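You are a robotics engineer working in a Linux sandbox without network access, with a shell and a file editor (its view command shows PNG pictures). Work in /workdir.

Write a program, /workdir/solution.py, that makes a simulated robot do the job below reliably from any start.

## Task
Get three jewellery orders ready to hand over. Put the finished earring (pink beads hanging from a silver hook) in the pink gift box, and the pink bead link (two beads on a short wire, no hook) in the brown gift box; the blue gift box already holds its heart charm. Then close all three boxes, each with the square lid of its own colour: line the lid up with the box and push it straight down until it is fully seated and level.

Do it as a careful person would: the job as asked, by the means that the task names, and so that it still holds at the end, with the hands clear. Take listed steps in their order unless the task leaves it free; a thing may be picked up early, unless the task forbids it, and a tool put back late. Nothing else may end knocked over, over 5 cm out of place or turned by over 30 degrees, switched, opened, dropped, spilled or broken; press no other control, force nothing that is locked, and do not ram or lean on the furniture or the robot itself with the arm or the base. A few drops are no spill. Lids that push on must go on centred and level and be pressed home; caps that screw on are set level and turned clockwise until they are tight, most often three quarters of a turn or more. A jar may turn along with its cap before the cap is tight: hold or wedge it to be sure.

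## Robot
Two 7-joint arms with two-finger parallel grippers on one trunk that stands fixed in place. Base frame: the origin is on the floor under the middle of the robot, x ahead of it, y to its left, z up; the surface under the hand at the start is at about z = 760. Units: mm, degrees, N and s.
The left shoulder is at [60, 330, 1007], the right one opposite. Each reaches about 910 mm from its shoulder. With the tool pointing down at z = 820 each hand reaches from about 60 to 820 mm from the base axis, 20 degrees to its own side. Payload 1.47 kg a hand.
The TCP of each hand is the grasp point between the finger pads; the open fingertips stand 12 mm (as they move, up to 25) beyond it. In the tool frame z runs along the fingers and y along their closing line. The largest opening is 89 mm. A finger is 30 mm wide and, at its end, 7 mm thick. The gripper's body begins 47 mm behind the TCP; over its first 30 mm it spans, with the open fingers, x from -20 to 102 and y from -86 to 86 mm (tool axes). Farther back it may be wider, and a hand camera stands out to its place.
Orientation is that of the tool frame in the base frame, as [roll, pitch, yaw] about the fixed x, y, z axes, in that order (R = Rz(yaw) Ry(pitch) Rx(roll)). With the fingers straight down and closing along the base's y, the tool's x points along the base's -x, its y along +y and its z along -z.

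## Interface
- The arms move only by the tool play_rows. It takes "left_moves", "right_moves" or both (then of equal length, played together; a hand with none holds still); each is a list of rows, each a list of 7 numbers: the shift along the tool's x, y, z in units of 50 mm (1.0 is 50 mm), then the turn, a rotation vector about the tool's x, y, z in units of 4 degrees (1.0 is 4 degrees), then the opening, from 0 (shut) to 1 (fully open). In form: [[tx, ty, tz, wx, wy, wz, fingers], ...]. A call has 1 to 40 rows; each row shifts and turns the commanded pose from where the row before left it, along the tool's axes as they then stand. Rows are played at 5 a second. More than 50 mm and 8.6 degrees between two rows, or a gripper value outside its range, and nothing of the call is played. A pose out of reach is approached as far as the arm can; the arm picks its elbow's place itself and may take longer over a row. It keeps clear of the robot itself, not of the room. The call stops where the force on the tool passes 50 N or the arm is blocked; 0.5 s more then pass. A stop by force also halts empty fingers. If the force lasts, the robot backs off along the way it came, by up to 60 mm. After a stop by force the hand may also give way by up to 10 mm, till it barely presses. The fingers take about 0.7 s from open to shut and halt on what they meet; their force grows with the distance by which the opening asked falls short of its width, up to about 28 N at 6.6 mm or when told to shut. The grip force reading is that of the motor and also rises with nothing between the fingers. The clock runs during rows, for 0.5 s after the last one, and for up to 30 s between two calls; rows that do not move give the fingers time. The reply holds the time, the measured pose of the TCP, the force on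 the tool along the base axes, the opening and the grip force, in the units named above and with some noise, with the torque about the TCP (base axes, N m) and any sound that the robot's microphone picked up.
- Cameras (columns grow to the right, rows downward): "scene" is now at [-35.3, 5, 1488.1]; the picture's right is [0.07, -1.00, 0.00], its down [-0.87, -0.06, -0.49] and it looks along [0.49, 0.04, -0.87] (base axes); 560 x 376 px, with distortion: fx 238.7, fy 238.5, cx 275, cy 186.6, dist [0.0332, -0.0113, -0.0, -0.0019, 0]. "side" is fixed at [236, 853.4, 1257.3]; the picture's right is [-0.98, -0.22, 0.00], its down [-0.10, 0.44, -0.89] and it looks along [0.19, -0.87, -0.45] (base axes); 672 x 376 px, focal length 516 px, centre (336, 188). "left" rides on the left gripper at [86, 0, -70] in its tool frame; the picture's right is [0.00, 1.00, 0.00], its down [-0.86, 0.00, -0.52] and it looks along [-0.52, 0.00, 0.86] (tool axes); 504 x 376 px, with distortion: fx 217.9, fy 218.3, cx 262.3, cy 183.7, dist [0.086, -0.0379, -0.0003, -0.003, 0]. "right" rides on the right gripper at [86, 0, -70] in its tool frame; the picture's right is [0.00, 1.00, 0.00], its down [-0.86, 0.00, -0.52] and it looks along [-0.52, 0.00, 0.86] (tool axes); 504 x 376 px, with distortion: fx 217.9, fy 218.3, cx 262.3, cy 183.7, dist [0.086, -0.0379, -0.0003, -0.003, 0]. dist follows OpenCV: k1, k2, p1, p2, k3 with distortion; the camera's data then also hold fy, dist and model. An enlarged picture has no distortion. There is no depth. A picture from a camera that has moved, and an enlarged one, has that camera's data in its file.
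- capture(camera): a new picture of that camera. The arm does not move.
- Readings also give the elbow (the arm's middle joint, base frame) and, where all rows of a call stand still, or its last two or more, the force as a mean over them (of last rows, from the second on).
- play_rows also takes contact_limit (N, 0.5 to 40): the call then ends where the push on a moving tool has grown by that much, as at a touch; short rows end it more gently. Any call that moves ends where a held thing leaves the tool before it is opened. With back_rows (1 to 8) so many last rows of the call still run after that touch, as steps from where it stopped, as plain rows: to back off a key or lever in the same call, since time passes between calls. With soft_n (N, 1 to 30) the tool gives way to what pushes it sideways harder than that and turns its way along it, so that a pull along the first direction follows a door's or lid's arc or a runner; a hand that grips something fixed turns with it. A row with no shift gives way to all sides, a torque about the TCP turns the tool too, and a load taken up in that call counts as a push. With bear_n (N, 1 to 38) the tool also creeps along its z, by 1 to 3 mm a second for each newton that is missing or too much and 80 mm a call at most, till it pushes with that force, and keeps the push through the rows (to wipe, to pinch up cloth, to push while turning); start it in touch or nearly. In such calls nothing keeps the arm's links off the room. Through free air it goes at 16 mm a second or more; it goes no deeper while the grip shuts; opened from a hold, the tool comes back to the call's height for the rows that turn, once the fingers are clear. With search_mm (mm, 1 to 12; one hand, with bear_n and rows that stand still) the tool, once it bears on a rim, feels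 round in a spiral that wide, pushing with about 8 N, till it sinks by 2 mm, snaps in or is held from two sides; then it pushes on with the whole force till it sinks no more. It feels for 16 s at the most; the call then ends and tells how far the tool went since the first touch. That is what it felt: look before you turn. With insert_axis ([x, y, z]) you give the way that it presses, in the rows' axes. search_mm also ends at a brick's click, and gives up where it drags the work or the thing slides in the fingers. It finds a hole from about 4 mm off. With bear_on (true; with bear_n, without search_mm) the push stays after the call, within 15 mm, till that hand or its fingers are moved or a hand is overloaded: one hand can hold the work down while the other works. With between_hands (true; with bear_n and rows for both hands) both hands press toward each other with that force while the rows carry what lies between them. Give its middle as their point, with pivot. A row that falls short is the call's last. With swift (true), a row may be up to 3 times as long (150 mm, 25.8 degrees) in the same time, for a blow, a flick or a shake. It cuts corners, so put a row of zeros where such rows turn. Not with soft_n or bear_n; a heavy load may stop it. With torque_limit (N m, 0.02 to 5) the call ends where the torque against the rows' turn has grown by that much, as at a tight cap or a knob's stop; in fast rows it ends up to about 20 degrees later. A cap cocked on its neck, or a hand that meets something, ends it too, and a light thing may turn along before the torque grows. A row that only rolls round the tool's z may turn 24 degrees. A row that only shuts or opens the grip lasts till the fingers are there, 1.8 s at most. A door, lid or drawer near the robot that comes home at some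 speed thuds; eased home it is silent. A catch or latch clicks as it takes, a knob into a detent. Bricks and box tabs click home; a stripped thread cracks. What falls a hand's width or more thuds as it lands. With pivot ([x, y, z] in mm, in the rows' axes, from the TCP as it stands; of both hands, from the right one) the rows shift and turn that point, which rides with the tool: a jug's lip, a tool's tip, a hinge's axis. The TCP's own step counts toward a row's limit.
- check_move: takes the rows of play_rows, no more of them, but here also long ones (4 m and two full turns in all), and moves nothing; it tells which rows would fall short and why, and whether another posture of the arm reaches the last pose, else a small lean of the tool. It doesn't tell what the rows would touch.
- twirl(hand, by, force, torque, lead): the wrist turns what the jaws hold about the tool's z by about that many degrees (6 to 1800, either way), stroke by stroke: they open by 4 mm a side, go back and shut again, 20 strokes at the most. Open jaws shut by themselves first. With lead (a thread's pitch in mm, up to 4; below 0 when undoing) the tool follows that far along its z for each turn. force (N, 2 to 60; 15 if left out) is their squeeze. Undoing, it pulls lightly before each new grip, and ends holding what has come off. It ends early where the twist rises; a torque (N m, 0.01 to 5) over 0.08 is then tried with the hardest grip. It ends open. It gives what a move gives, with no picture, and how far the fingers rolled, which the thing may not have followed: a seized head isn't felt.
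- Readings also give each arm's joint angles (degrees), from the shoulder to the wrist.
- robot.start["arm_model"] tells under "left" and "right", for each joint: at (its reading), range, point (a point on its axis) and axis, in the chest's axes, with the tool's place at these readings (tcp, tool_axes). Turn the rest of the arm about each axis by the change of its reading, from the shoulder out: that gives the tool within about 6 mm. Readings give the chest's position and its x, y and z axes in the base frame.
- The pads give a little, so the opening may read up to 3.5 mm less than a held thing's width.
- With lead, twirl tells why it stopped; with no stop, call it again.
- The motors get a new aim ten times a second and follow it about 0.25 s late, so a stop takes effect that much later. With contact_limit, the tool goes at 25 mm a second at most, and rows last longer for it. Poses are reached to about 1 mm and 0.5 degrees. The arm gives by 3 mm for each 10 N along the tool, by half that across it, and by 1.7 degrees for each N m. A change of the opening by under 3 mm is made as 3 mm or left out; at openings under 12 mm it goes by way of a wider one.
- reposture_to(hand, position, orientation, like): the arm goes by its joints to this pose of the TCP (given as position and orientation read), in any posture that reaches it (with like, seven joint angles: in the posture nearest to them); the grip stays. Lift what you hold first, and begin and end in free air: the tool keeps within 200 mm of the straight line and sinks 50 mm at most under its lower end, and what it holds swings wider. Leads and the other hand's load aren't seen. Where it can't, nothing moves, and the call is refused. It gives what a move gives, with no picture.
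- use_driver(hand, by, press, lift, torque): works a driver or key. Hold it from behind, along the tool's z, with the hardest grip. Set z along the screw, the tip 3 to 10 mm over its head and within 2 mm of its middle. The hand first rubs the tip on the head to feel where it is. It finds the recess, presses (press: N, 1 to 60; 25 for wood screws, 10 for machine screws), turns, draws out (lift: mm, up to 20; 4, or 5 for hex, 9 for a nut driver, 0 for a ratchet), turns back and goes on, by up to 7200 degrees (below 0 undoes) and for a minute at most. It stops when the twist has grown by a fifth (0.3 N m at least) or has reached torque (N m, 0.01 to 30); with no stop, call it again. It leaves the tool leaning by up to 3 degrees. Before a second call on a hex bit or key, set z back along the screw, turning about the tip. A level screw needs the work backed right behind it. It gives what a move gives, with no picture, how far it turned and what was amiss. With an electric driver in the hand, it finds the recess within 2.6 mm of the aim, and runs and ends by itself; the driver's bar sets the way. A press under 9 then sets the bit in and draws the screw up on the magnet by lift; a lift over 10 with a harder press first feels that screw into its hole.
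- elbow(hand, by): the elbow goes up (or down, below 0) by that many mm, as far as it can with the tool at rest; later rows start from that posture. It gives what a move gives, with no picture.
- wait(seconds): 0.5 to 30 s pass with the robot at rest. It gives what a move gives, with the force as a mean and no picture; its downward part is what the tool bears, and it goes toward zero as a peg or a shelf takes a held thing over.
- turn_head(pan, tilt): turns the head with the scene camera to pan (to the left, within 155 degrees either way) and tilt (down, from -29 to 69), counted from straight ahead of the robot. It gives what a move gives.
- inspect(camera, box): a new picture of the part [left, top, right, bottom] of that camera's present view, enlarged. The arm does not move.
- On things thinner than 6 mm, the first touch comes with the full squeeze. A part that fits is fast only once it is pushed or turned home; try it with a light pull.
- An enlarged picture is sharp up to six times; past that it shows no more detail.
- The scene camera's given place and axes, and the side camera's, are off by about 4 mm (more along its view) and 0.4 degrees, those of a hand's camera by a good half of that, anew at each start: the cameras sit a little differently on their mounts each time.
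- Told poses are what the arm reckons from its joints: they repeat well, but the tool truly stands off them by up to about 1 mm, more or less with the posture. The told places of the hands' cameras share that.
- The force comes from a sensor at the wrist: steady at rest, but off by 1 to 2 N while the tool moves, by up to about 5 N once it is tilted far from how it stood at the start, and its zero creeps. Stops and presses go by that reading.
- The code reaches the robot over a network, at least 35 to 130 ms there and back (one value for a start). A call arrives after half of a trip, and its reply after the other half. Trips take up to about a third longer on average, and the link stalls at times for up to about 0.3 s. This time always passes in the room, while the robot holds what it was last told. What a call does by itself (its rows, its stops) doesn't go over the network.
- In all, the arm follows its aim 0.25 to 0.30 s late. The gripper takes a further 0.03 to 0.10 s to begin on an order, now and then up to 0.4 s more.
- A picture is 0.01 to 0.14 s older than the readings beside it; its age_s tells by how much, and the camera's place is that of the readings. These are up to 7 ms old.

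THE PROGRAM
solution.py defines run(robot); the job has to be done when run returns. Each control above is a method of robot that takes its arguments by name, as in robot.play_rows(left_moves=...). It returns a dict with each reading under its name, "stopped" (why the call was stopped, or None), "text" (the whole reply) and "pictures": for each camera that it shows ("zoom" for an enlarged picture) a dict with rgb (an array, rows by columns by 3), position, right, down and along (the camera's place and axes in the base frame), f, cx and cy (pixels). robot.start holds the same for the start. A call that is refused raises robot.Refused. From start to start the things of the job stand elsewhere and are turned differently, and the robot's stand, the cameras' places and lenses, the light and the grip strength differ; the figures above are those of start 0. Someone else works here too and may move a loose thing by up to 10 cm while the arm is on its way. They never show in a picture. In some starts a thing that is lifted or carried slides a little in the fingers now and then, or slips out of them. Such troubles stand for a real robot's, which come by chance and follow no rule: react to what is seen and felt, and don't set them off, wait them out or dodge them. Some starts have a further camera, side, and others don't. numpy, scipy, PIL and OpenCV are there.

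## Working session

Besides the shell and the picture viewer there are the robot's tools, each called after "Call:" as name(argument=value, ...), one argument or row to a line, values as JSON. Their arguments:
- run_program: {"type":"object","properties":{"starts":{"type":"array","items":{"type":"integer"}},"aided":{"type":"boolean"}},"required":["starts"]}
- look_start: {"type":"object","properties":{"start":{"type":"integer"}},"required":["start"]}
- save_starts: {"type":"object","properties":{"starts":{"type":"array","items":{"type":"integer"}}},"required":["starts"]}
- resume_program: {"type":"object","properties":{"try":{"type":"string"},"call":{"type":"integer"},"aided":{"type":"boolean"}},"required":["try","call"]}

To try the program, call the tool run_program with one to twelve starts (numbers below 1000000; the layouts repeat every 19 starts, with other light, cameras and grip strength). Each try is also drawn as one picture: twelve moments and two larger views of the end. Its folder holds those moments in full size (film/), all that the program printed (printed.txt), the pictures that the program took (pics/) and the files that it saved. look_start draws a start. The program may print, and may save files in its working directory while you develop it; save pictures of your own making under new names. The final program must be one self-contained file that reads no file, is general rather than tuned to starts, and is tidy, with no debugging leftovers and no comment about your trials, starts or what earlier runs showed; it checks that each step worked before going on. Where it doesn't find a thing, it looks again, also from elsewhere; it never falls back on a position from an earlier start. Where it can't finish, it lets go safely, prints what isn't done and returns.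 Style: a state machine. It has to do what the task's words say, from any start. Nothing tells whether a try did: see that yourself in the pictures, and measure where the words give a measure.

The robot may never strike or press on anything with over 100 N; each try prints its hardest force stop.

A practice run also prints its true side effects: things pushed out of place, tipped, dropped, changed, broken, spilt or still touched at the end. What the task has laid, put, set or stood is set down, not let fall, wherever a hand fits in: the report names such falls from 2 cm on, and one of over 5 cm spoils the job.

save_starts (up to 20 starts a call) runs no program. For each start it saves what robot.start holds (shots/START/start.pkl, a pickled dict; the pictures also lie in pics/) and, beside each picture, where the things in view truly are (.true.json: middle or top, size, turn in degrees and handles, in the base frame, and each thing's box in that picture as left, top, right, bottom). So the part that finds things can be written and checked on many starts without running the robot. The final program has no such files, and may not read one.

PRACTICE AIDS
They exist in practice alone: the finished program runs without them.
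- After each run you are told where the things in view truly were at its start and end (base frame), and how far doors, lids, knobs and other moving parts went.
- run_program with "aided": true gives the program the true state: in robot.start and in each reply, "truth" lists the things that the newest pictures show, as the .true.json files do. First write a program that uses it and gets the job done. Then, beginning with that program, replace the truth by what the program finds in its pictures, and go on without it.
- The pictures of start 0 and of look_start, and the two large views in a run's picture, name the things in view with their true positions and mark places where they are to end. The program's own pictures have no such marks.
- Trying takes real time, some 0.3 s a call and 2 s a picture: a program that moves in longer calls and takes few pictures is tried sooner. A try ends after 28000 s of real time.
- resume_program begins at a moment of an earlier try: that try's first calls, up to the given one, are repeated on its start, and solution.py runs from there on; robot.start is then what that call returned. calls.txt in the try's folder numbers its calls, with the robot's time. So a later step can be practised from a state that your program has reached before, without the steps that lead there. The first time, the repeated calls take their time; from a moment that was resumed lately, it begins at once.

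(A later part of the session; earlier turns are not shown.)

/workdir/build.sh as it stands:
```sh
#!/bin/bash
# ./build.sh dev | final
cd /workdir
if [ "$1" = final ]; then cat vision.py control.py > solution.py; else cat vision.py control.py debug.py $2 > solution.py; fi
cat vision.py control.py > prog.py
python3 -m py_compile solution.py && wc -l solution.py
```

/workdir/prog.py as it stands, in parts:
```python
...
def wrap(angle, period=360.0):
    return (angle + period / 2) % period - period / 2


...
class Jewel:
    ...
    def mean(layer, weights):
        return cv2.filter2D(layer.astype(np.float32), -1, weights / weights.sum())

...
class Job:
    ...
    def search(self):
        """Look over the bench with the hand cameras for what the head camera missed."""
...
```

View /workdir/view/b.png

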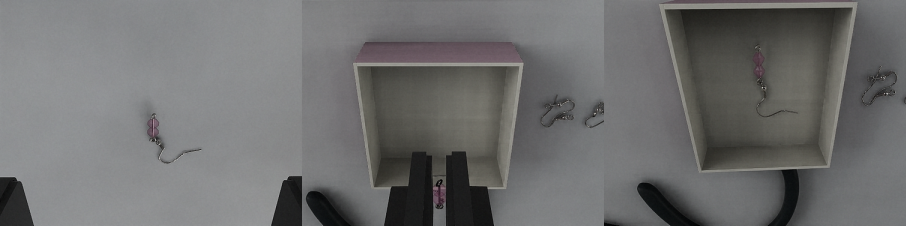

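Call:
run_program(
  starts=[156,171,175,170,164,174],
)

```text
start 156: the program ran to its end; ended at 805 s after 530 calls; force stops 0; side effects: none; picture: runs/050_start156/film.png
truly, at the start (base frame, mm): bead link middle [523.0, 31.0, 763.0], turned -62.0 degrees; gift box middle [469.0, -85.0, 773.0], turned 144.0 degrees; gift box middle [564.0, -234.0, 773.0], turned -78.0 degrees; gift box lid middle [565.0, -336.0, 766.0], turned -6.0 degrees; gift box lid middle [572.0, -111.0, 766.0], turned -82.0 degrees; gift box lid middle [601.0, 485.0, 766.0], turned 33.0 degrees; gift box middle [530.0, 110.0, 773.0], turned -90.0 degrees; bead drop middle [438.0, -340.0, 763.0], turned to -60.6 degrees (shut -125.0, open 125.0); heart charm middle [539.0, 110.0, 762.0], turned -90.0 degrees; sponge middle [680.0, -480.0, 776.0]; round-nose pliers handle middle [632.0, -55.0, 766.0], turned to -0.0 degrees (shut 0.0, open 15.0); sorting dish middle [700.0, -200.0, 772.0], turned -90.0 degrees; brass bangle middle [720.0, -370.0, 762.0], turned -90.0 degrees; round-nose pliers middle [657.0, -52.0, 766.0], turned -90.0 degrees; steel bangle middle [750.0, -285.0, 762.0], turned -90.0 degrees
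truly, at the end (base frame, mm): gift box middle [469.0, -85.0, 773.0], turned 144.0 degrees; bead earring middle [461.0, -350.0, 761.0], turned -129.0 degrees; gift box middle [564.0, -234.0, 773.0], turned -78.0 degrees; gift box lid middle [565.0, -336.0, 766.0], turned -6.0 degrees; gift box lid middle [572.0, -111.0, 766.0], turned -82.0 degrees; gift box lid middle [601.0, 485.0, 766.0], turned 33.0 degrees; gift box middle [530.0, 110.0, 773.0], turned -90.0 degrees; bead drop middle [442.0, -347.0, 763.0], turned to -11.7 degrees (shut -125.0, open 125.0); sponge middle [680.0, -480.0, 776.0]; brass bangle middle [720.0, -370.0, 762.0], turned -90.0 degrees; sorting dish middle [700.0, -200.0, 772.0], turned -90.0 degrees; steel bangle middle [750.0, -285.0, 762.0], turned -90.0 degrees; round-nose pliers handle middle [632.0, -55.0, 766.0], turned to -0.0 degrees (shut 0.0, open 15.0); round-nose pliers middle [657.0, -52.0, 766.0], turned -90.0 degrees; water jug middle [730.0, -625.0, 832.0], turned -70.0 degrees; top drawer unit drawer middle [703.0, -380.0, 503.0], slid to 0.0 (shut 0.0, open 455.0)
truly, parts that move: bead drop turns from -125 (shut) to 125 (open) degrees: -60.6 at the start, -68.4 to 19.9 on the way, -11.7 at the end; round-nose pliers handle turns from 0 (shut) to 15 (open) degrees: -0 at the start, -0 to -0 on the way, -0 at the end; kitchen scale tare button slides from 0 (shut) to 2 (open) mm: -0 at the start, -0 to -0 on the way, -0 at the end; top drawer unit drawer slides from 0 (shut) to 455 (open) mm: 0 at the start, 0 to 0 on the way, 0 at the end

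start 171: the program ran to its end; ended at 804 s after 530 calls; force stops 0; side effects: none; picture: runs/050_start171/film.png
truly, at the start (base frame, mm): gift box middle [344.0, -22.0, 773.0], turned -69.0 degrees; gift box middle [488.0, -68.0, 773.0], turned 152.0 degrees; gift box lid middle [429.0, -323.0, 766.0], turned 111.0 degrees; gift box lid middle [345.0, -160.0, 766.0], turned 160.0 degrees; gift box lid middle [360.0, 162.0, 766.0], turned 70.0 degrees; gift box middle [480.0, 160.0, 773.0], turned -90.0 degrees; heart charm middle [489.0, 160.0, 762.0], turned -90.0 degrees; sorting dish middle [650.0, -150.0, 772.0], turned -90.0 degrees; round-nose pliers handle middle [582.0, -5.0, 766.0], turned to -0.0 degrees (shut 0.0, open 15.0); round-nose pliers middle [607.0, -2.0, 766.0], turned -90.0 degrees; steel bangle middle [700.0, -235.0, 762.0], turned -90.0 degrees; brass bangle middle [670.0, -320.0, 762.0], turned -90.0 degrees; sponge middle [630.0, -430.0, 776.0]
truly, at the end (base frame, mm): gift box middle [344.0, -22.0, 773.0], turned -69.0 degrees; bead earring middle [504.0, -296.0, 761.0], turned 81.0 degrees; gift box middle [488.0, -68.0, 773.0], turned 152.0 degrees; gift box lid middle [429.0, -323.0, 766.0], turned 111.0 degrees; gift box lid middle [345.0, -160.0, 766.0], turned 160.0 degrees; gift box lid middle [360.0, 162.0, 766.0], turned 70.0 degrees; gift box middle [480.0, 160.0, 773.0], turned -90.0 degrees; bead drop middle [522.0, -290.0, 763.0], turned to -18.2 degrees (shut -125.0, open 125.0); brass bangle middle [670.0, -320.0, 762.0], turned -90.0 degrees; sponge middle [630.0, -430.0, 776.0]; steel bangle middle [700.0, -235.0, 762.0], turned -90.0 degrees; sorting dish middle [650.0, -150.0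, 772.0], turned -90.0 degrees; round-nose pliers handle middle [582.0, -5.0, 766.0], turned to -0.0 degrees (shut 0.0, open 15.0); round-nose pliers middle [607.0, -2.0, 766.0], turned -90.0 degrees; water jug middle [680.0, -575.0, 832.0], turned -70.0 degrees; cleaner time key middle [836.0, -394.0, 802.0], slid to -0.0 (shut 0.0, open 2.0)
truly, parts that move: round-nose pliers handle turns from 0 (shut) to 15 (open) degrees: -0 at the start, -0 to -0 on the way, -0 at the end; kitchen scale tare button slides from 0 (shut) to 2 (open) mm: -0 at the start, -0 to -0 on the way, -0 at the end; bead drop turns from -125 (shut) to 125 (open) degrees: -60.6 at the start, -60.6 to -13.4 on the way, -18.2 at the end; cleaner time key slides from 0 (shut) to 2 (open) mm: -0 at the start, -0 to -0 on the way, -0 at the end; cleaner start key slides from 0 (shut) to 2 (open) mm: -0 at the start, -0 to -0 on the way, -0 at the end

start 175: the program ran to its end; ended at 812 s after 530 calls; force stops 0; side effects: none; picture: runs/050_start175/film.png
truly, at the start (base frame, mm): bead link middle [523.0, 31.0, 763.0], turned -62.0 degrees; gift box middle [469.0, -85.0, 773.0], turned 144.0 degrees; bead earring middle [453.0, -337.0, 761.0], turned -88.0 degrees; gift box middle [564.0, -234.0, 773.0], turned -78.0 degrees; gift box lid middle [565.0, -336.0, 766.0], turned -6.0 degrees; gift box lid middle [572.0, -111.0, 766.0], turned -82.0 degrees; gift box lid middle [601.0, 485.0, 766.0], turned 33.0 degrees; gift box middle [530.0, 110.0, 773.0], turned -90.0 degrees; heart charm middle [539.0, 110.0, 762.0], turned -90.0 degrees; bead drop middle [438.0, -340.0, 763.0], turned to -60.6 degrees (shut -125.0, open 125.0); round-nose pliers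 handle middle [632.0, -55.0, 766.0], turned to -0.0 degrees (shut 0.0, open 15.0); round-nose pliers middle [657.0, -52.0, 766.0], turned -90.0 degrees; sorting dish middle [700.0, -200.0, 772.0], turned -90.0 degrees; flat-nose pliers handle middle [834.0, 25.0, 764.0], turned to -0.0 degrees (shut 0.0, open 24.0); sorting dish middle [680.0, 380.0, 772.0], turned -90.0 degrees; steel bangle middle [750.0, -285.0, 762.0], turned -90.0 degrees
truly, at the end (base frame, mm): bead link middle [523.0, 31.0, 763.0], turned -62.0 degrees; gift box middle [469.0, -85.0, 773.0], turned 144.0 degrees; bead earring middle [462.0, -346.0, 761.0], turned -126.0 degrees; gift box middle [564.0, -234.0, 773.0], turned -78.0 degrees; gift box lid middle [565.0, -336.0, 766.0], turned -6.0 degrees; gift box lid middle [572.0, -111.0, 766.0], turned -82.0 degrees; gift box lid middle [601.0, 485.0, 766.0], turned 33.0 degrees; gift box middle [530.0, 110.0, 773.0], turned -90.0 degrees; bead drop middle [444.0, -343.0, 763.0], turned to -16.8 degrees (shut -125.0, open 125.0); sponge middle [680.0, -480.0, 776.0]; brass bangle middle [720.0, -370.0, 762.0], turned -90.0 degrees; sorting dish middle [700.0, -200.0, 772.0], turned -90.0 degrees; steel bangle middle [750.0, -285.0, 762.0], turned -90.0 degrees; round-nose pliers handle middle [632.0, -55.0, 766.0], turned to -0.0 degrees (shut 0.0, open 15.0); round-nose pliers middle [657.0, -52.0, 766.0], turned -90.0 degrees; water jug middle [730.0, -625.0, 832.0], turned -70.0 degrees
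truly, parts that move: bead drop turns from -125 (shut) to 125 (open) degrees: -60.6 at the start, -60.6 to -13 on the way, -16.8 at the end; round-nose pliers handle turns from 0 (shut) to 15 (open) degrees: -0 at the start, -0 to -0 on the way, -0 at the end; flat-nose pliers handle turns from 0 (shut) to 24 (open) degrees: -0 at the start, -0 to -0 on the way, -0 at the end; kitchen scale tare button slides from 0 (shut) to 2 (open) mm: -0 at the start, -0 to -0 on the way, -0 at the end; top drawer unit drawer slides from 0 (shut) to 455 (open) mm: 0 at the start, 0 to 0 on the way, 0 at the end

start 170: the program ran to its end; ended at 816 s after 530 calls; force stops 0; side effects: none; picture: runs/050_start170/film.png
truly, at the start (base frame, mm): gift box middle [380.0, 30.0, 773.0], turned 17.0 degrees; bead earring middle [392.0, -335.0, 761.0], turned 92.0 degrees; gift box middle [514.0, -72.0, 773.0], turned 26.0 degrees; gift box lid middle [340.0, -74.0, 766.0], turned 7.0 degrees; gift box lid middle [522.0, -343.0, 766.0], turned 162.0 degrees; gift box lid middle [492.0, 309.0, 766.0], turned 16.0 degrees; gift box middle [480.0, 60.0, 773.0], turned -90.0 degrees; bead drop middle [408.0, -332.0, 763.0], turned to -60.6 degrees (shut -125.0, open 125.0); sorting dish middle [650.0, -250.0, 772.0], turned -90.0 degrees; round-nose pliers handle middle [582.0, -105.0, 766.0], turned to -0.0 degrees (shut 0.0, open 15.0); heart charm middle [489.0, 60.0, 762.0], turned -90.0 degrees; round-nose pliers middle [607.0, -102.0, 766.0], turned -90.0 degrees; steel bangle middle [700.0, -335.0, 762.0], turned -90.0 degrees; brass bangle middle [670.0, -420.0, 762.0], turned -90.0 degrees; sponge middle [630.0, -530.0, 776.0]; sorting dish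 middle [630.0, 330.0, 772.0], turned -90.0 degrees
truly, at the end (base frame, mm): gift box middle [380.0, 30.0, 773.0], turned 17.0 degrees; bead earring middle [384.0, -325.0, 761.0], turned 53.0 degrees; gift box middle [514.0, -72.0, 773.0], turned 26.0 degrees; gift box lid middle [340.0, -74.0, 766.0], turned 7.0 degrees; gift box lid middle [522.0, -343.0, 766.0], turned 162.0 degrees; gift box lid middle [492.0, 309.0, 766.0], turned 16.0 degrees; gift box middle [480.0, 60.0, 773.0], turned -90.0 degrees; bead drop middle [403.0, -328.0, 763.0], turned to -15.7 degrees (shut -125.0, open 125.0); sorting dish middle [650.0, -250.0, 772.0], turned -90.0 degrees; brass bangle middle [670.0, -420.0, 762.0], turned -90.0 degrees; round-nose pliers handle middle [582.0, -105.0, 766.0], turned to -0.0 degrees (shut 0.0, open 15.0); steel bangle middle [700.0, -335.0, 762.0], turned -90.0 degrees; round-nose pliers middle [607.0, -102.0, 766.0], turned -90.0 degrees; kitchen scale tare button middle [574.0, 565.0, 779.0], slid to -0.0 (shut 0.0, open 2.0); heart charm middle [489.0, 60.0, 762.0], turned -90.0 degrees; heart charm middle [800.0, -172.0, 770.0], turned 20.0 degrees
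truly, parts that move: bead drop turns from -125 (shut) to 125 (open) degrees: -60.6 at the start, -62.8 to -13.3 on the way, -15.7 at the end; round-nose pliers handle turns from 0 (shut) to 15 (open) degrees: -0 at the start, -0 to -0 on the way, -0 at the end; kitchen scale tare button slides from 0 (shut) to 2 (open) mm: -0 at the start, -0 to -0 on the way, -0 at the end

start 164: the program ran to its end; ended at 802 s after 530 calls; force stops 0; side effects: none; picture: runs/050_start164/film.png
truly, at the start (base frame, mm): gift box middle [452.0, 15.0, 773.0], turned 161.0 degrees; gift box middle [623.0, 34.0, 773.0], turned 118.0 degrees; gift box lid middle [684.0, -315.0, 766.0], turned -121.0 degrees; gift box lid middle [487.0, -287.0, 766.0], turned -166.0 degrees; gift box lid middle [542.0, 495.0, 766.0], turned -19.0 degrees; gift box middle [580.0, 160.0, 773.0], turned -90.0 degrees; kitchen scale tare button middle [674.0, 665.0, 779.0], slid to -0.0 (shut 0.0, open 2.0); round-nose pliers handle middle [682.0, -5.0, 766.0], turned to -0.0 degrees (shut 0.0, open 15.0); sorting dish middle [750.0, -150.0, 772.0], turned -90.0 degrees
truly, at the end (base frame, mm): gift box middle [452.0, 15.0, 773.0], turned 161.0 degrees; bead earring middle [542.0, -111.0, 761.0], turned 7.0 degrees; gift box middle [623.0, 34.0, 773.0], turned 118.0 degrees; gift box lid middle [684.0, -315.0, 766.0], turned -121.0 degrees; gift box lid middle [487.0, -287.0, 766.0], turned -166.0 degrees; gift box lid middle [542.0, 495.0, 766.0], turned -19.0 degrees; gift box middle [580.0, 160.0, 773.0], turned -90.0 degrees; bead drop middle [553.0, -127.0, 763.0], turned to -19.8 degrees (shut -125.0, open 125.0); round-nose pliers handle middle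 [682.0, -5.0, 766.0], turned to -0.0 degrees (shut 0.0, open 15.0); sorting dish middle [750.0, -150.0, 772.0], turned -90.0 degrees; round-nose pliers middle [707.0, -2.0, 766.0], turned -90.0 degrees; steel bangle middle [800.0, -235.0, 762.0], turned -90.0 degrees; brass bangle middle [770.0, -320.0, 762.0], turned -90.0 degrees; sponge middle [730.0, -430.0, 776.0]; phone middle [922.0, -54.0, 764.0], turned -105.0 degrees; flat-nose pliers middle [889.0, 36.0, 765.0], turned -90.0 degrees
truly, parts that move: kitchen scale tare button slides from 0 (shut) to 2 (open) mm: -0 at the start, -0 to -0 on the way, -0 at the end; round-nose pliers handle turns from 0 (shut) to 15 (open) degrees: -0 at the start, -0 to -0 on the way, -0 at the end; flat-nose pliers handle turns from 0 (shut) to 24 (open) degrees: -0 at the start, -0 to -0 on the way, -0 at the end; bead drop turns from -125 (shut) to 125 (open) degrees: -60.6 at the start, -69.2 to 9.1 on the way, -19.8 at the end

start 174: the program ran to its end; ended at 785 s after 530 calls; force stops 0; side effects: none; picture: runs/050_start174/film.png
truly, at the start (base frame, mm): gift box middle [449.0, -136.0, 773.0], turned 149.0 degrees; gift box middle [475.0, 103.0, 773.0], turned -79.0 degrees; gift box lid middle [583.0, -110.0, 766.0], turned 144.0 degrees; gift box lid middle [448.0, -347.0, 766.0], turned -82.0 degrees; gift box lid middle [601.0, 492.0, 766.0], turned -147.0 degrees; gift box middle [580.0, 160.0, 773.0], turned -90.0 degrees; heart charm middle [589.0, 160.0, 762.0], turned -90.0 degrees; bead drop middle [531.0, -256.0, 763.0], turned to -60.6 degrees (shut -125.0, open 125.0); round-nose pliers handle middle [682.0, -5.0, 766.0], turned to -0.0 degrees (shut 0.0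, open 15.0)
truly, at the end (base frame, mm): gift box middle [449.0, -136.0, 773.0], turned 149.0 degrees; bead earring middle [540.0, -232.0, 761.0], turned -27.0 degrees; gift box middle [475.0, 103.0, 773.0], turned -79.0 degrees; gift box lid middle [583.0, -110.0, 766.0], turned 144.0 degrees; gift box lid middle [448.0, -347.0, 766.0], turned -82.0 degrees; gift box lid middle [601.0, 492.0, 766.0], turned -147.0 degrees; gift box middle [580.0, 160.0, 773.0], turned -90.0 degrees; bead drop middle [540.0, -251.0, 763.0], turned to -19.1 degrees (shut -125.0, open 125.0); sorting dish middle [750.0, -150.0, 772.0], turned -90.0 degrees; brass bangle middle [770.0, -320.0, 762.0], turned -90.0 degrees; sponge middle [730.0, -430.0, 776.0]; steel bangle middle [800.0, -235.0, 762.0], turned -90.0 degrees; round-nose pliers handle middle [682.0, -5.0, 766.0], turned to -0.0 degrees (shut 0.0, open 15.0); round-nose pliers middle [707.0, -2.0, 766.0], turned -90.0 degrees; top drawer unit drawer middle [753.0, -330.0, 503.0], slid to 0.0 (shut 0.0, open 455.0); water jug middle [780.0, -575.0, 832.0], turned -70.0 degrees
truly, parts that move: bead drop turns from -125 (shut) to 125 (open) degrees: -60.6 at the start, -61.7 to -13.5 on the way, -19.1 at the end; round-nose pliers handle turns from 0 (shut) to 15 (open) degrees: -0 at the start, -0 to -0 on the way, -0 at the end; top drawer unit drawer slides from 0 (shut) to 455 (open) mm: 0 at the start, 0 to 0 on the way, 0 at the end
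```

```bash
cd /workdir && cat > t50.py <<'EOF'
import glob,sys,collections,numpy as np
R=collections.defaultdict(list)
for f in sum((glob.glob(f'runs/{r}_start*/log.txt') for r in sys.argv[1:]),[]):
    for l in open(f):
        if l.startswith('RES'):
            _,k,prev,a,r,o,s=l.split()
            R[(k,float(prev)>6.2,a,r)].append((float(o),int(s)))
for k,v in sorted(R.items()):
    v=np.array(v); print(k,len(v),'corners %.2f'%np.mean(v[:,0]>6.2),'stops',int(v[:,1].sum()),'lost',int((v[:,0]<3.5).sum()))
EOF
python t50.py 050; for n in 156 171 175; do grep RES runs/050_start$n/log.txt | head -32 | awk '{printf "%s%s/%s>%s ", ($2=="first"?"\n|":""),$4,$5,$6}'; echo; done; grep -h "force on the tool" runs/0[2-4]*_start*/log.txt | wc -l; grep -l "force on the tool" runs/0[2-4]*_start*/log.txt | tr '\n' ' '; python t45.py 040 041 042 | head -3
```

```text
('again', False, '0', '0') 1170 corners 0.00 stops 0 lost 0
('again', True, '0', '0') 2 corners 1.00 stops 0 lost 0
('again', True, '0', '1') 2 corners 0.00 stops 0 lost 0
('again', True, '3', '0') 1 corners 0.00 stops 0 lost 0
('again', True, '3', '1') 1 corners 0.00 stops 0 lost 0
('first', False, '0', '0') 84 corners 0.05 stops 0 lost 0

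|0/0>6.3 0/0>6.3 0/1>5.7 0/0>5.7 0/0>6.1 0/0>5.7 0/0>6.1 0/0>6.1 0/0>6.1 0/0>6.1 0/0>6.1 0/0>6.1 0/0>6.1 0/0>6.1 0/0>6.1 
|0/0>5.7 0/0>5.7 0/0>5.7 0/0>5.7 0/0>5.7 0/0>5.7 0/0>6.1 0/0>5.7 0/0>5.7 0/0>5.7 0/0>5.7 0/0>5.7 0/0>5.7 0/0>5.7 0/0>5.7 
|0/0>5.7 0/0>5.7 

|0/0>5.6 0/0>5.6 0/0>5.6 0/0>5.6 0/0>5.6 0/0>5.6 0/0>5.6 0/0>5.6 0/0>5.6 0/0>5.6 0/0>5.6 0/0>5.6 0/0>5.6 0/0>5.6 0/0>5.6 
|0/0>5.6 0/0>5.6 0/0>5.6 0/0>5.6 0/0>5.6 0/0>5.6 0/0>5.6 0/0>5.6 0/0>5.6 0/0>5.6 0/0>5.6 0/0>5.6 0/0>5.6 0/0>5.6 0/0>5.6 
|0/0>5.6 0/0>5.6 

|0/0>5.7 0/0>5.7 0/0>5.7 0/0>5.7 0/0>5.7 0/0>5.7 0/0>5.7 0/0>5.7 0/0>5.7 0/0>5.7 0/0>5.7 0/0>5.7 0/0>5.7 0/0>5.7 0/0>5.7 
|0/0>5.7 0/0>5.7 0/0>5.7 0/0>5.7 0/0>5.7 0/0>5.7 0/0>5.7 0/0>5.7 0/0>5.7 0/0>5.7 0/0>5.7 0/0>5.7 0/0>5.7 0/0>5.7 0/0>5.7 
|0/0>5.7 0/0>5.7 
2492
runs/022_start10/log.txt runs/022_start12/log.txt runs/022_start14/log.txt runs/022_start15/log.txt runs/022_start17/log.txt runs/022_start18/log.txt runs/022_start2/log.txt runs/022_start3/log.txt runs/022_start6/log.txt runs/022_start7/log.txt runs/023_start20/log.txt runs/023_start23/log.txt runs/023_start24/log.txt runs/023_start26/log.txt runs/023_start27/log.txt runs/023_start28/log.txt runs/023_start30/log.txt runs/023_start32/log.txt runs/023_start35/log.txt runs/023_start38/log.txt runs/023_start39/log.txt runs/023_start45/log.txt runs/024_start20/log.txt runs/024_start21/log.txt runs/024_start22/log.txt runs/024_start28/log.txt runs/024_start32/log.txt runs/024_start34/log.txt runs/024_start36/log.txt runs/024_start53/log.txt runs/024_start58/log.txt runs/024_start77/log.txt runs/025_start0/log.txt runs/025_start1/log.txt runs/025_start11/log.txt runs/025_start13/log.txt runs/025_start16/log.txt runs/025_start3/log.txt runs/025_start4/log.txt runs/025_start9/log.txt runs/026_start0/log.txt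 runs/026_start11/log.txt runs/026_start12/log.txt runs/026_start14/log.txt runs/026_start18/log.txt runs/026_start3/log.txt runs/026_start6/log.txt runs/026_start7/log.txt runs/027_start0/log.txt runs/027_start18/log.txt runs/027_start2/log.txt runs/027_start5/log.txt runs/027_start8/log.txt runs/028_start100/log.txt runs/028_start101/log.txt runs/028_start102/log.txt runs/028_start103/log.txt runs/028_start104/log.txt runs/028_start105/log.txt runs/028_start106/log.txt runs/028_start107/log.txt runs/028_start108/log.txt runs/028_start109/log.txt runs/028_start110/log.txt runs/028_start111/log.txt runs/030_start104/log.txt runs/030_start105/log.txt runs/030_start107/log.txt runs/030_start111/log.txt runs/031_start100/log.txt runs/031_start105/log.txt runs/031_start107/log.txt runs/031_start109/log.txt runs/031_start110/log.txt runs/031_start111/log.txt runs/032_start112/log.txt runs/032_start113/log.txt runs/032_start114/log.txt runs/032_start115/log.txt runs/032_start116/log.txt runs/032_start117/log.txt runs/032_start118/log.txt runs/032_start119/log.txt runs/032_start120/log.txt runs/032_start121/log.txt runs/032_start122/log.txt runs/032_start123/log.txt runs/033_start124/log.txt runs/033_start125/log.txt runs/033_start126/log.txt runs/033_start127/log.txt runs/033_start128/log.txt runs/033_start129/log.txt runs/033_start130/log.txt runs/033_start131/log.txt runs/033_start132/log.txt runs/033_start133/log.txt runs/033_start134/log.txt runs/033_start135/log.txt runs/036_start117/log.txt runs/036_start120/log.txt runs/036_start124/log.txt runs/036_start129/log.txt runs/036_start133/log.txt runs/039_start109/log.txt runs/039_start124/log.txt runs/039_start128/log.txt runs/039_start135/log.txt runs/040_start100/log.txt runs/040_start103/log.txt runs/040_start109/log.txt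 runs/040_start114/log.txt runs/040_start120/log.txt runs/040_start128/log.txt runs/040_start131/log.txt runs/040_start135/log.txt runs/041_start136/log.txt runs/041_start137/log.txt runs/041_start138/log.txt runs/041_start139/log.txt runs/041_start140/log.txt runs/041_start141/log.txt runs/041_start142/log.txt runs/041_start143/log.txt runs/041_start144/log.txt runs/041_start145/log.txt runs/041_start146/log.txt runs/041_start147/log.txt runs/042_start121/log.txt runs/042_start143/log.txt runs/042_start148/log.txt runs/042_start149/log.txt runs/042_start150/log.txt runs/042_start151/log.txt runs/042_start152/log.txt runs/042_start153/log.txt runs/042_start154/log.txt runs/042_start155/log.txt runs/042_start18/log.txt runs/042_start28/log.txt runs/043_start15/log.txt runs/043_start3/log.txt runs/043_start4/log.txt runs/043_start6/log.txt runs/043_start9/log.txt runs/044_start10/log.txt runs/044_start13/log.txt runs/044_start139/log.txt runs/044_start3/log.txt runs/044_start6/log.txt runs/044_start9/log.txt earring [(4.4, 1), (5.2, 1), (5.6, 24), (6.0, 6)]
link [(5.6, 1), (6.0, 23)]
earring 5.2 1 z [785.4 785.4 785.4 785.4 785.4] changed 0 layouts [(15, 1)]
```

```bash
cd /workdir && cat > t51.py <<'EOF'
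import glob,re,sys,numpy as np,collections
from prog import wrap
for f in sorted(sum((glob.glob(f'runs/{r}_start*/log.txt') for r in sys.argv[1:]),[])):
    L=open(f).read().split('\n')
    for i,l in enumerate(L):
        if l.startswith("== pick_jewel ['earring']"):
            blk=[]
            for x in L[i+1:]:
                if x.startswith('=='): break
                blk.append(x)
            j=[x for x in blk if x.startswith('   jewel (')]
            P=[x for x in blk if ' play ' in x]
            k=max([n for n,x in enumerate(P) if 'contact_limit' in x],default=None)
            if not j or k is None or len(P)<=k+1: continue
            jy=float(j[0].split()[-3].rstrip(')'))
            hy=eval(re.search(r'rpy=(\[.*?\])',P[k])[1])[2]
            ops=[re.search(r'op=([\d.]+)',x)[1]+('!' if 'passed its limit' in x else '') for x in P[k+1:]]
            g=[x for x in blk if x.startswith('    grasp')][0]
            if len(ops)>2 or '!' in ''.join(ops) or float(ops[0].rstrip('!'))>6.2:
                print(f[5:-8],'hook',round(wrap(jy-hy)),g.strip()[6:],ops)
EOF
python t51.py 028 032 033 039 040 041 042 044
```

```text
028_start100 hook 180 [-4. -0.  0.] turn 0 opening 18.0 ['6.5', '6.5']
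028_start101 hook 0 [-6.  0.  0.] turn 0 opening 18.0 ['6.4', '6.4']
028_start103 hook 0 [-6.  0.  0.] turn 0 opening 18.0 ['6.4', '6.4']
028_start105 hook 180 [-4.  0.  0.] turn 0 opening 18.0 ['6.4', '6.4']
028_start107 hook -180 [-4.  0.  0.] turn 0 opening 18.0 ['5.7!', '5.7']
028_start109 hook 0 [-6.  0.  0.] turn 0 opening 18.0 ['6.5', '6.5']
028_start109 hook 30 [11.6 -7.9  0. ] turn -30 opening 18.0 ['7.2', '18.0']
028_start110 hook 160 [11.3  4.1  0. ] turn 20 opening 18.0 ['6.1!', '6.1', '6.1']
032_start112 hook -180 [-4.  0.  0.] turn 0 opening 18.0 ['6.4', '6.4']
032_start113 hook -180 [-4. -0.  0.] turn 0 opening 18.0 ['6.5', '6.5']
032_start114 hook 0 [-6. -0.  0.] turn 0 opening 18.0 ['6.4', '6.4']
032_start116 hook 0 [-6.  0.  0.] turn 0 opening 18.0 ['6.3', '6.3']
032_start117 hook -180 [-4.  0.  0.] turn 0 opening 18.0 ['6.4', '6.4']
032_start118 hook 0 [-6. -0.  0.] turn 0 opening 18.0 ['5.5!', '5.5']
032_start119 hook 180 [-4. -0.  0.] turn 0 opening 18.0 ['6.3', '6.3']
032_start120 hook 0 [-6.  0.  0.] turn 0 opening 18.0 ['6.5', '6.5']
032_start122 hook 0 [-6.  0.  0.] turn 0 opening 18.0 ['6.5', '6.5']
033_start124 hook -180 [-4. -0.  0.] turn 0 opening 18.0 ['6.4', '6.4']
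033_start125 hook 0 [-6.  0.  0.] turn 0 opening 18.0 ['6.3', '6.0']
033_start127 hook 180 [-4.  0.  0.] turn 0 opening 18.0 ['6.3', '6.3']
033_start128 hook 0 [-6.  0.  0.] turn 0 opening 18.0 ['6.5', '6.5']
033_start128 hook -180 [-6.  0.  0.] turn 0 opening 18.0 ['6.5', '6.5']
033_start130 hook 10 [-5.9  1.   0. ] turn -10 opening 18.0 ['6.3', '6.3']
033_start131 hook -180 [-4.  0.  0.] turn 0 opening 18.0 ['6.4', '6.4']
033_start132 hook -180 [-4. -0.  0.] turn 0 opening 18.0 ['6.4', '6.4']
033_start135 hook 0 [-6. -0.  0.] turn 0 opening 18.0 ['6.3', '6.3']
039_start124 hook 180 [-4.  0.  0.] turn 0 opening 18.0 ['6.4', '6.4']
039_start128 hook 0 [-6. -0.  0.] turn 0 opening 18.0 ['6.5', '6.5']
039_start135 hook 0 [-6.  0.  0.] turn 0 opening 18.0 ['6.3', '6.3']
040_start109 hook 0 [-6.  0.  0.] turn 0 opening 18.0 ['6.5', '14.0', '5.8', '5.8']
040_start120 hook 0 [-6.  0.  0.] turn 0 opening 18.0 ['6.5', '14.0', '5.5', '5.5']
040_start128 hook 0 [-6.  0.  0.] turn 0 opening 18.0 ['6.5', '14.0', '6.5', '14.0', '5.7', '5.7']
040_start131 hook 180 [-4.  0.  0.] turn 0 opening 18.0 ['6.4', '14.0', '6.4', '14.0', '5.6', '5.6']
041_start139 hook 0 [-6. -0.  0.] turn 0 opening 18.0 ['6.3', '14.1', '4.5', '4.5', '4.5']
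041_start141 hook 0 [-6.  0.  0.] turn 0 opening 18.0 ['6.3', '14.1', '6.3', '14.1', '5.7', '5.7']
041_start143 hook -180 [-4.  0.  0.] turn 0 opening 18.0 ['6.5', '14.0', '5.7', '5.7']
041_start146 hook 180 [-4.  0.  0.] turn 0 opening 18.0 ['6.5', '14.1', '6.1', '6.1']
041_start147 hook 0 [-6.  0.  0.] turn 0 opening 18.0 ['6.3', '14.1', '5.7', '5.7']
042_start149 hook 10 [-5.9  1.   0. ] turn -10 opening 18.0 ['6.4', '14.0', '6.4', '14.0', '6.4', '14.0', '5.6', '5.6']
042_start150 hook 180 [-4.  0.  0.] turn 0 opening 18.0 ['6.5', '13.9', '6.1', '5.4']
042_start151 hook 180 [-4. -0.  0.] turn 0 opening 18.0 ['6.5', '14.0', '5.7', '5.7']
042_start153 hook 0 [-6. -0.  0.] turn 0 opening 18.0 ['6.5', '13.9', '6.1', '6.1']
042_start154 hook 0 [-6.  0.  0.] turn 0 opening 18.0 ['6.5', '13.9', '6.5', '13.9', '6.5', '13.9', '5.5', '5.5']
042_start18 hook -180 [-4. -0.  0.] turn 0 opening 18.0 ['6.3', '14.0', '5.6', '5.6']
044_start139 hook 0 [-6. -0.  0.] turn 0 opening 18.0 ['6.3', '14.1', '6.3', '14.1', '5.7', '5.7']
044_start3 hook -180 [-4.  0.  0.] turn 0 opening 18.0 ['6.3', '14.0', '6.3', '14.0', '5.6', '5.6']
044_start9 hook 0 [-6.  0.  0.] turn 0 opening 18.0 ['6.4', '14.0', '5.6', '5.6']
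```

```bash
cd /workdir && ./build.sh final && cmp solution.py final_049.py && echo same
```

```text
1392 solution.py
same
```

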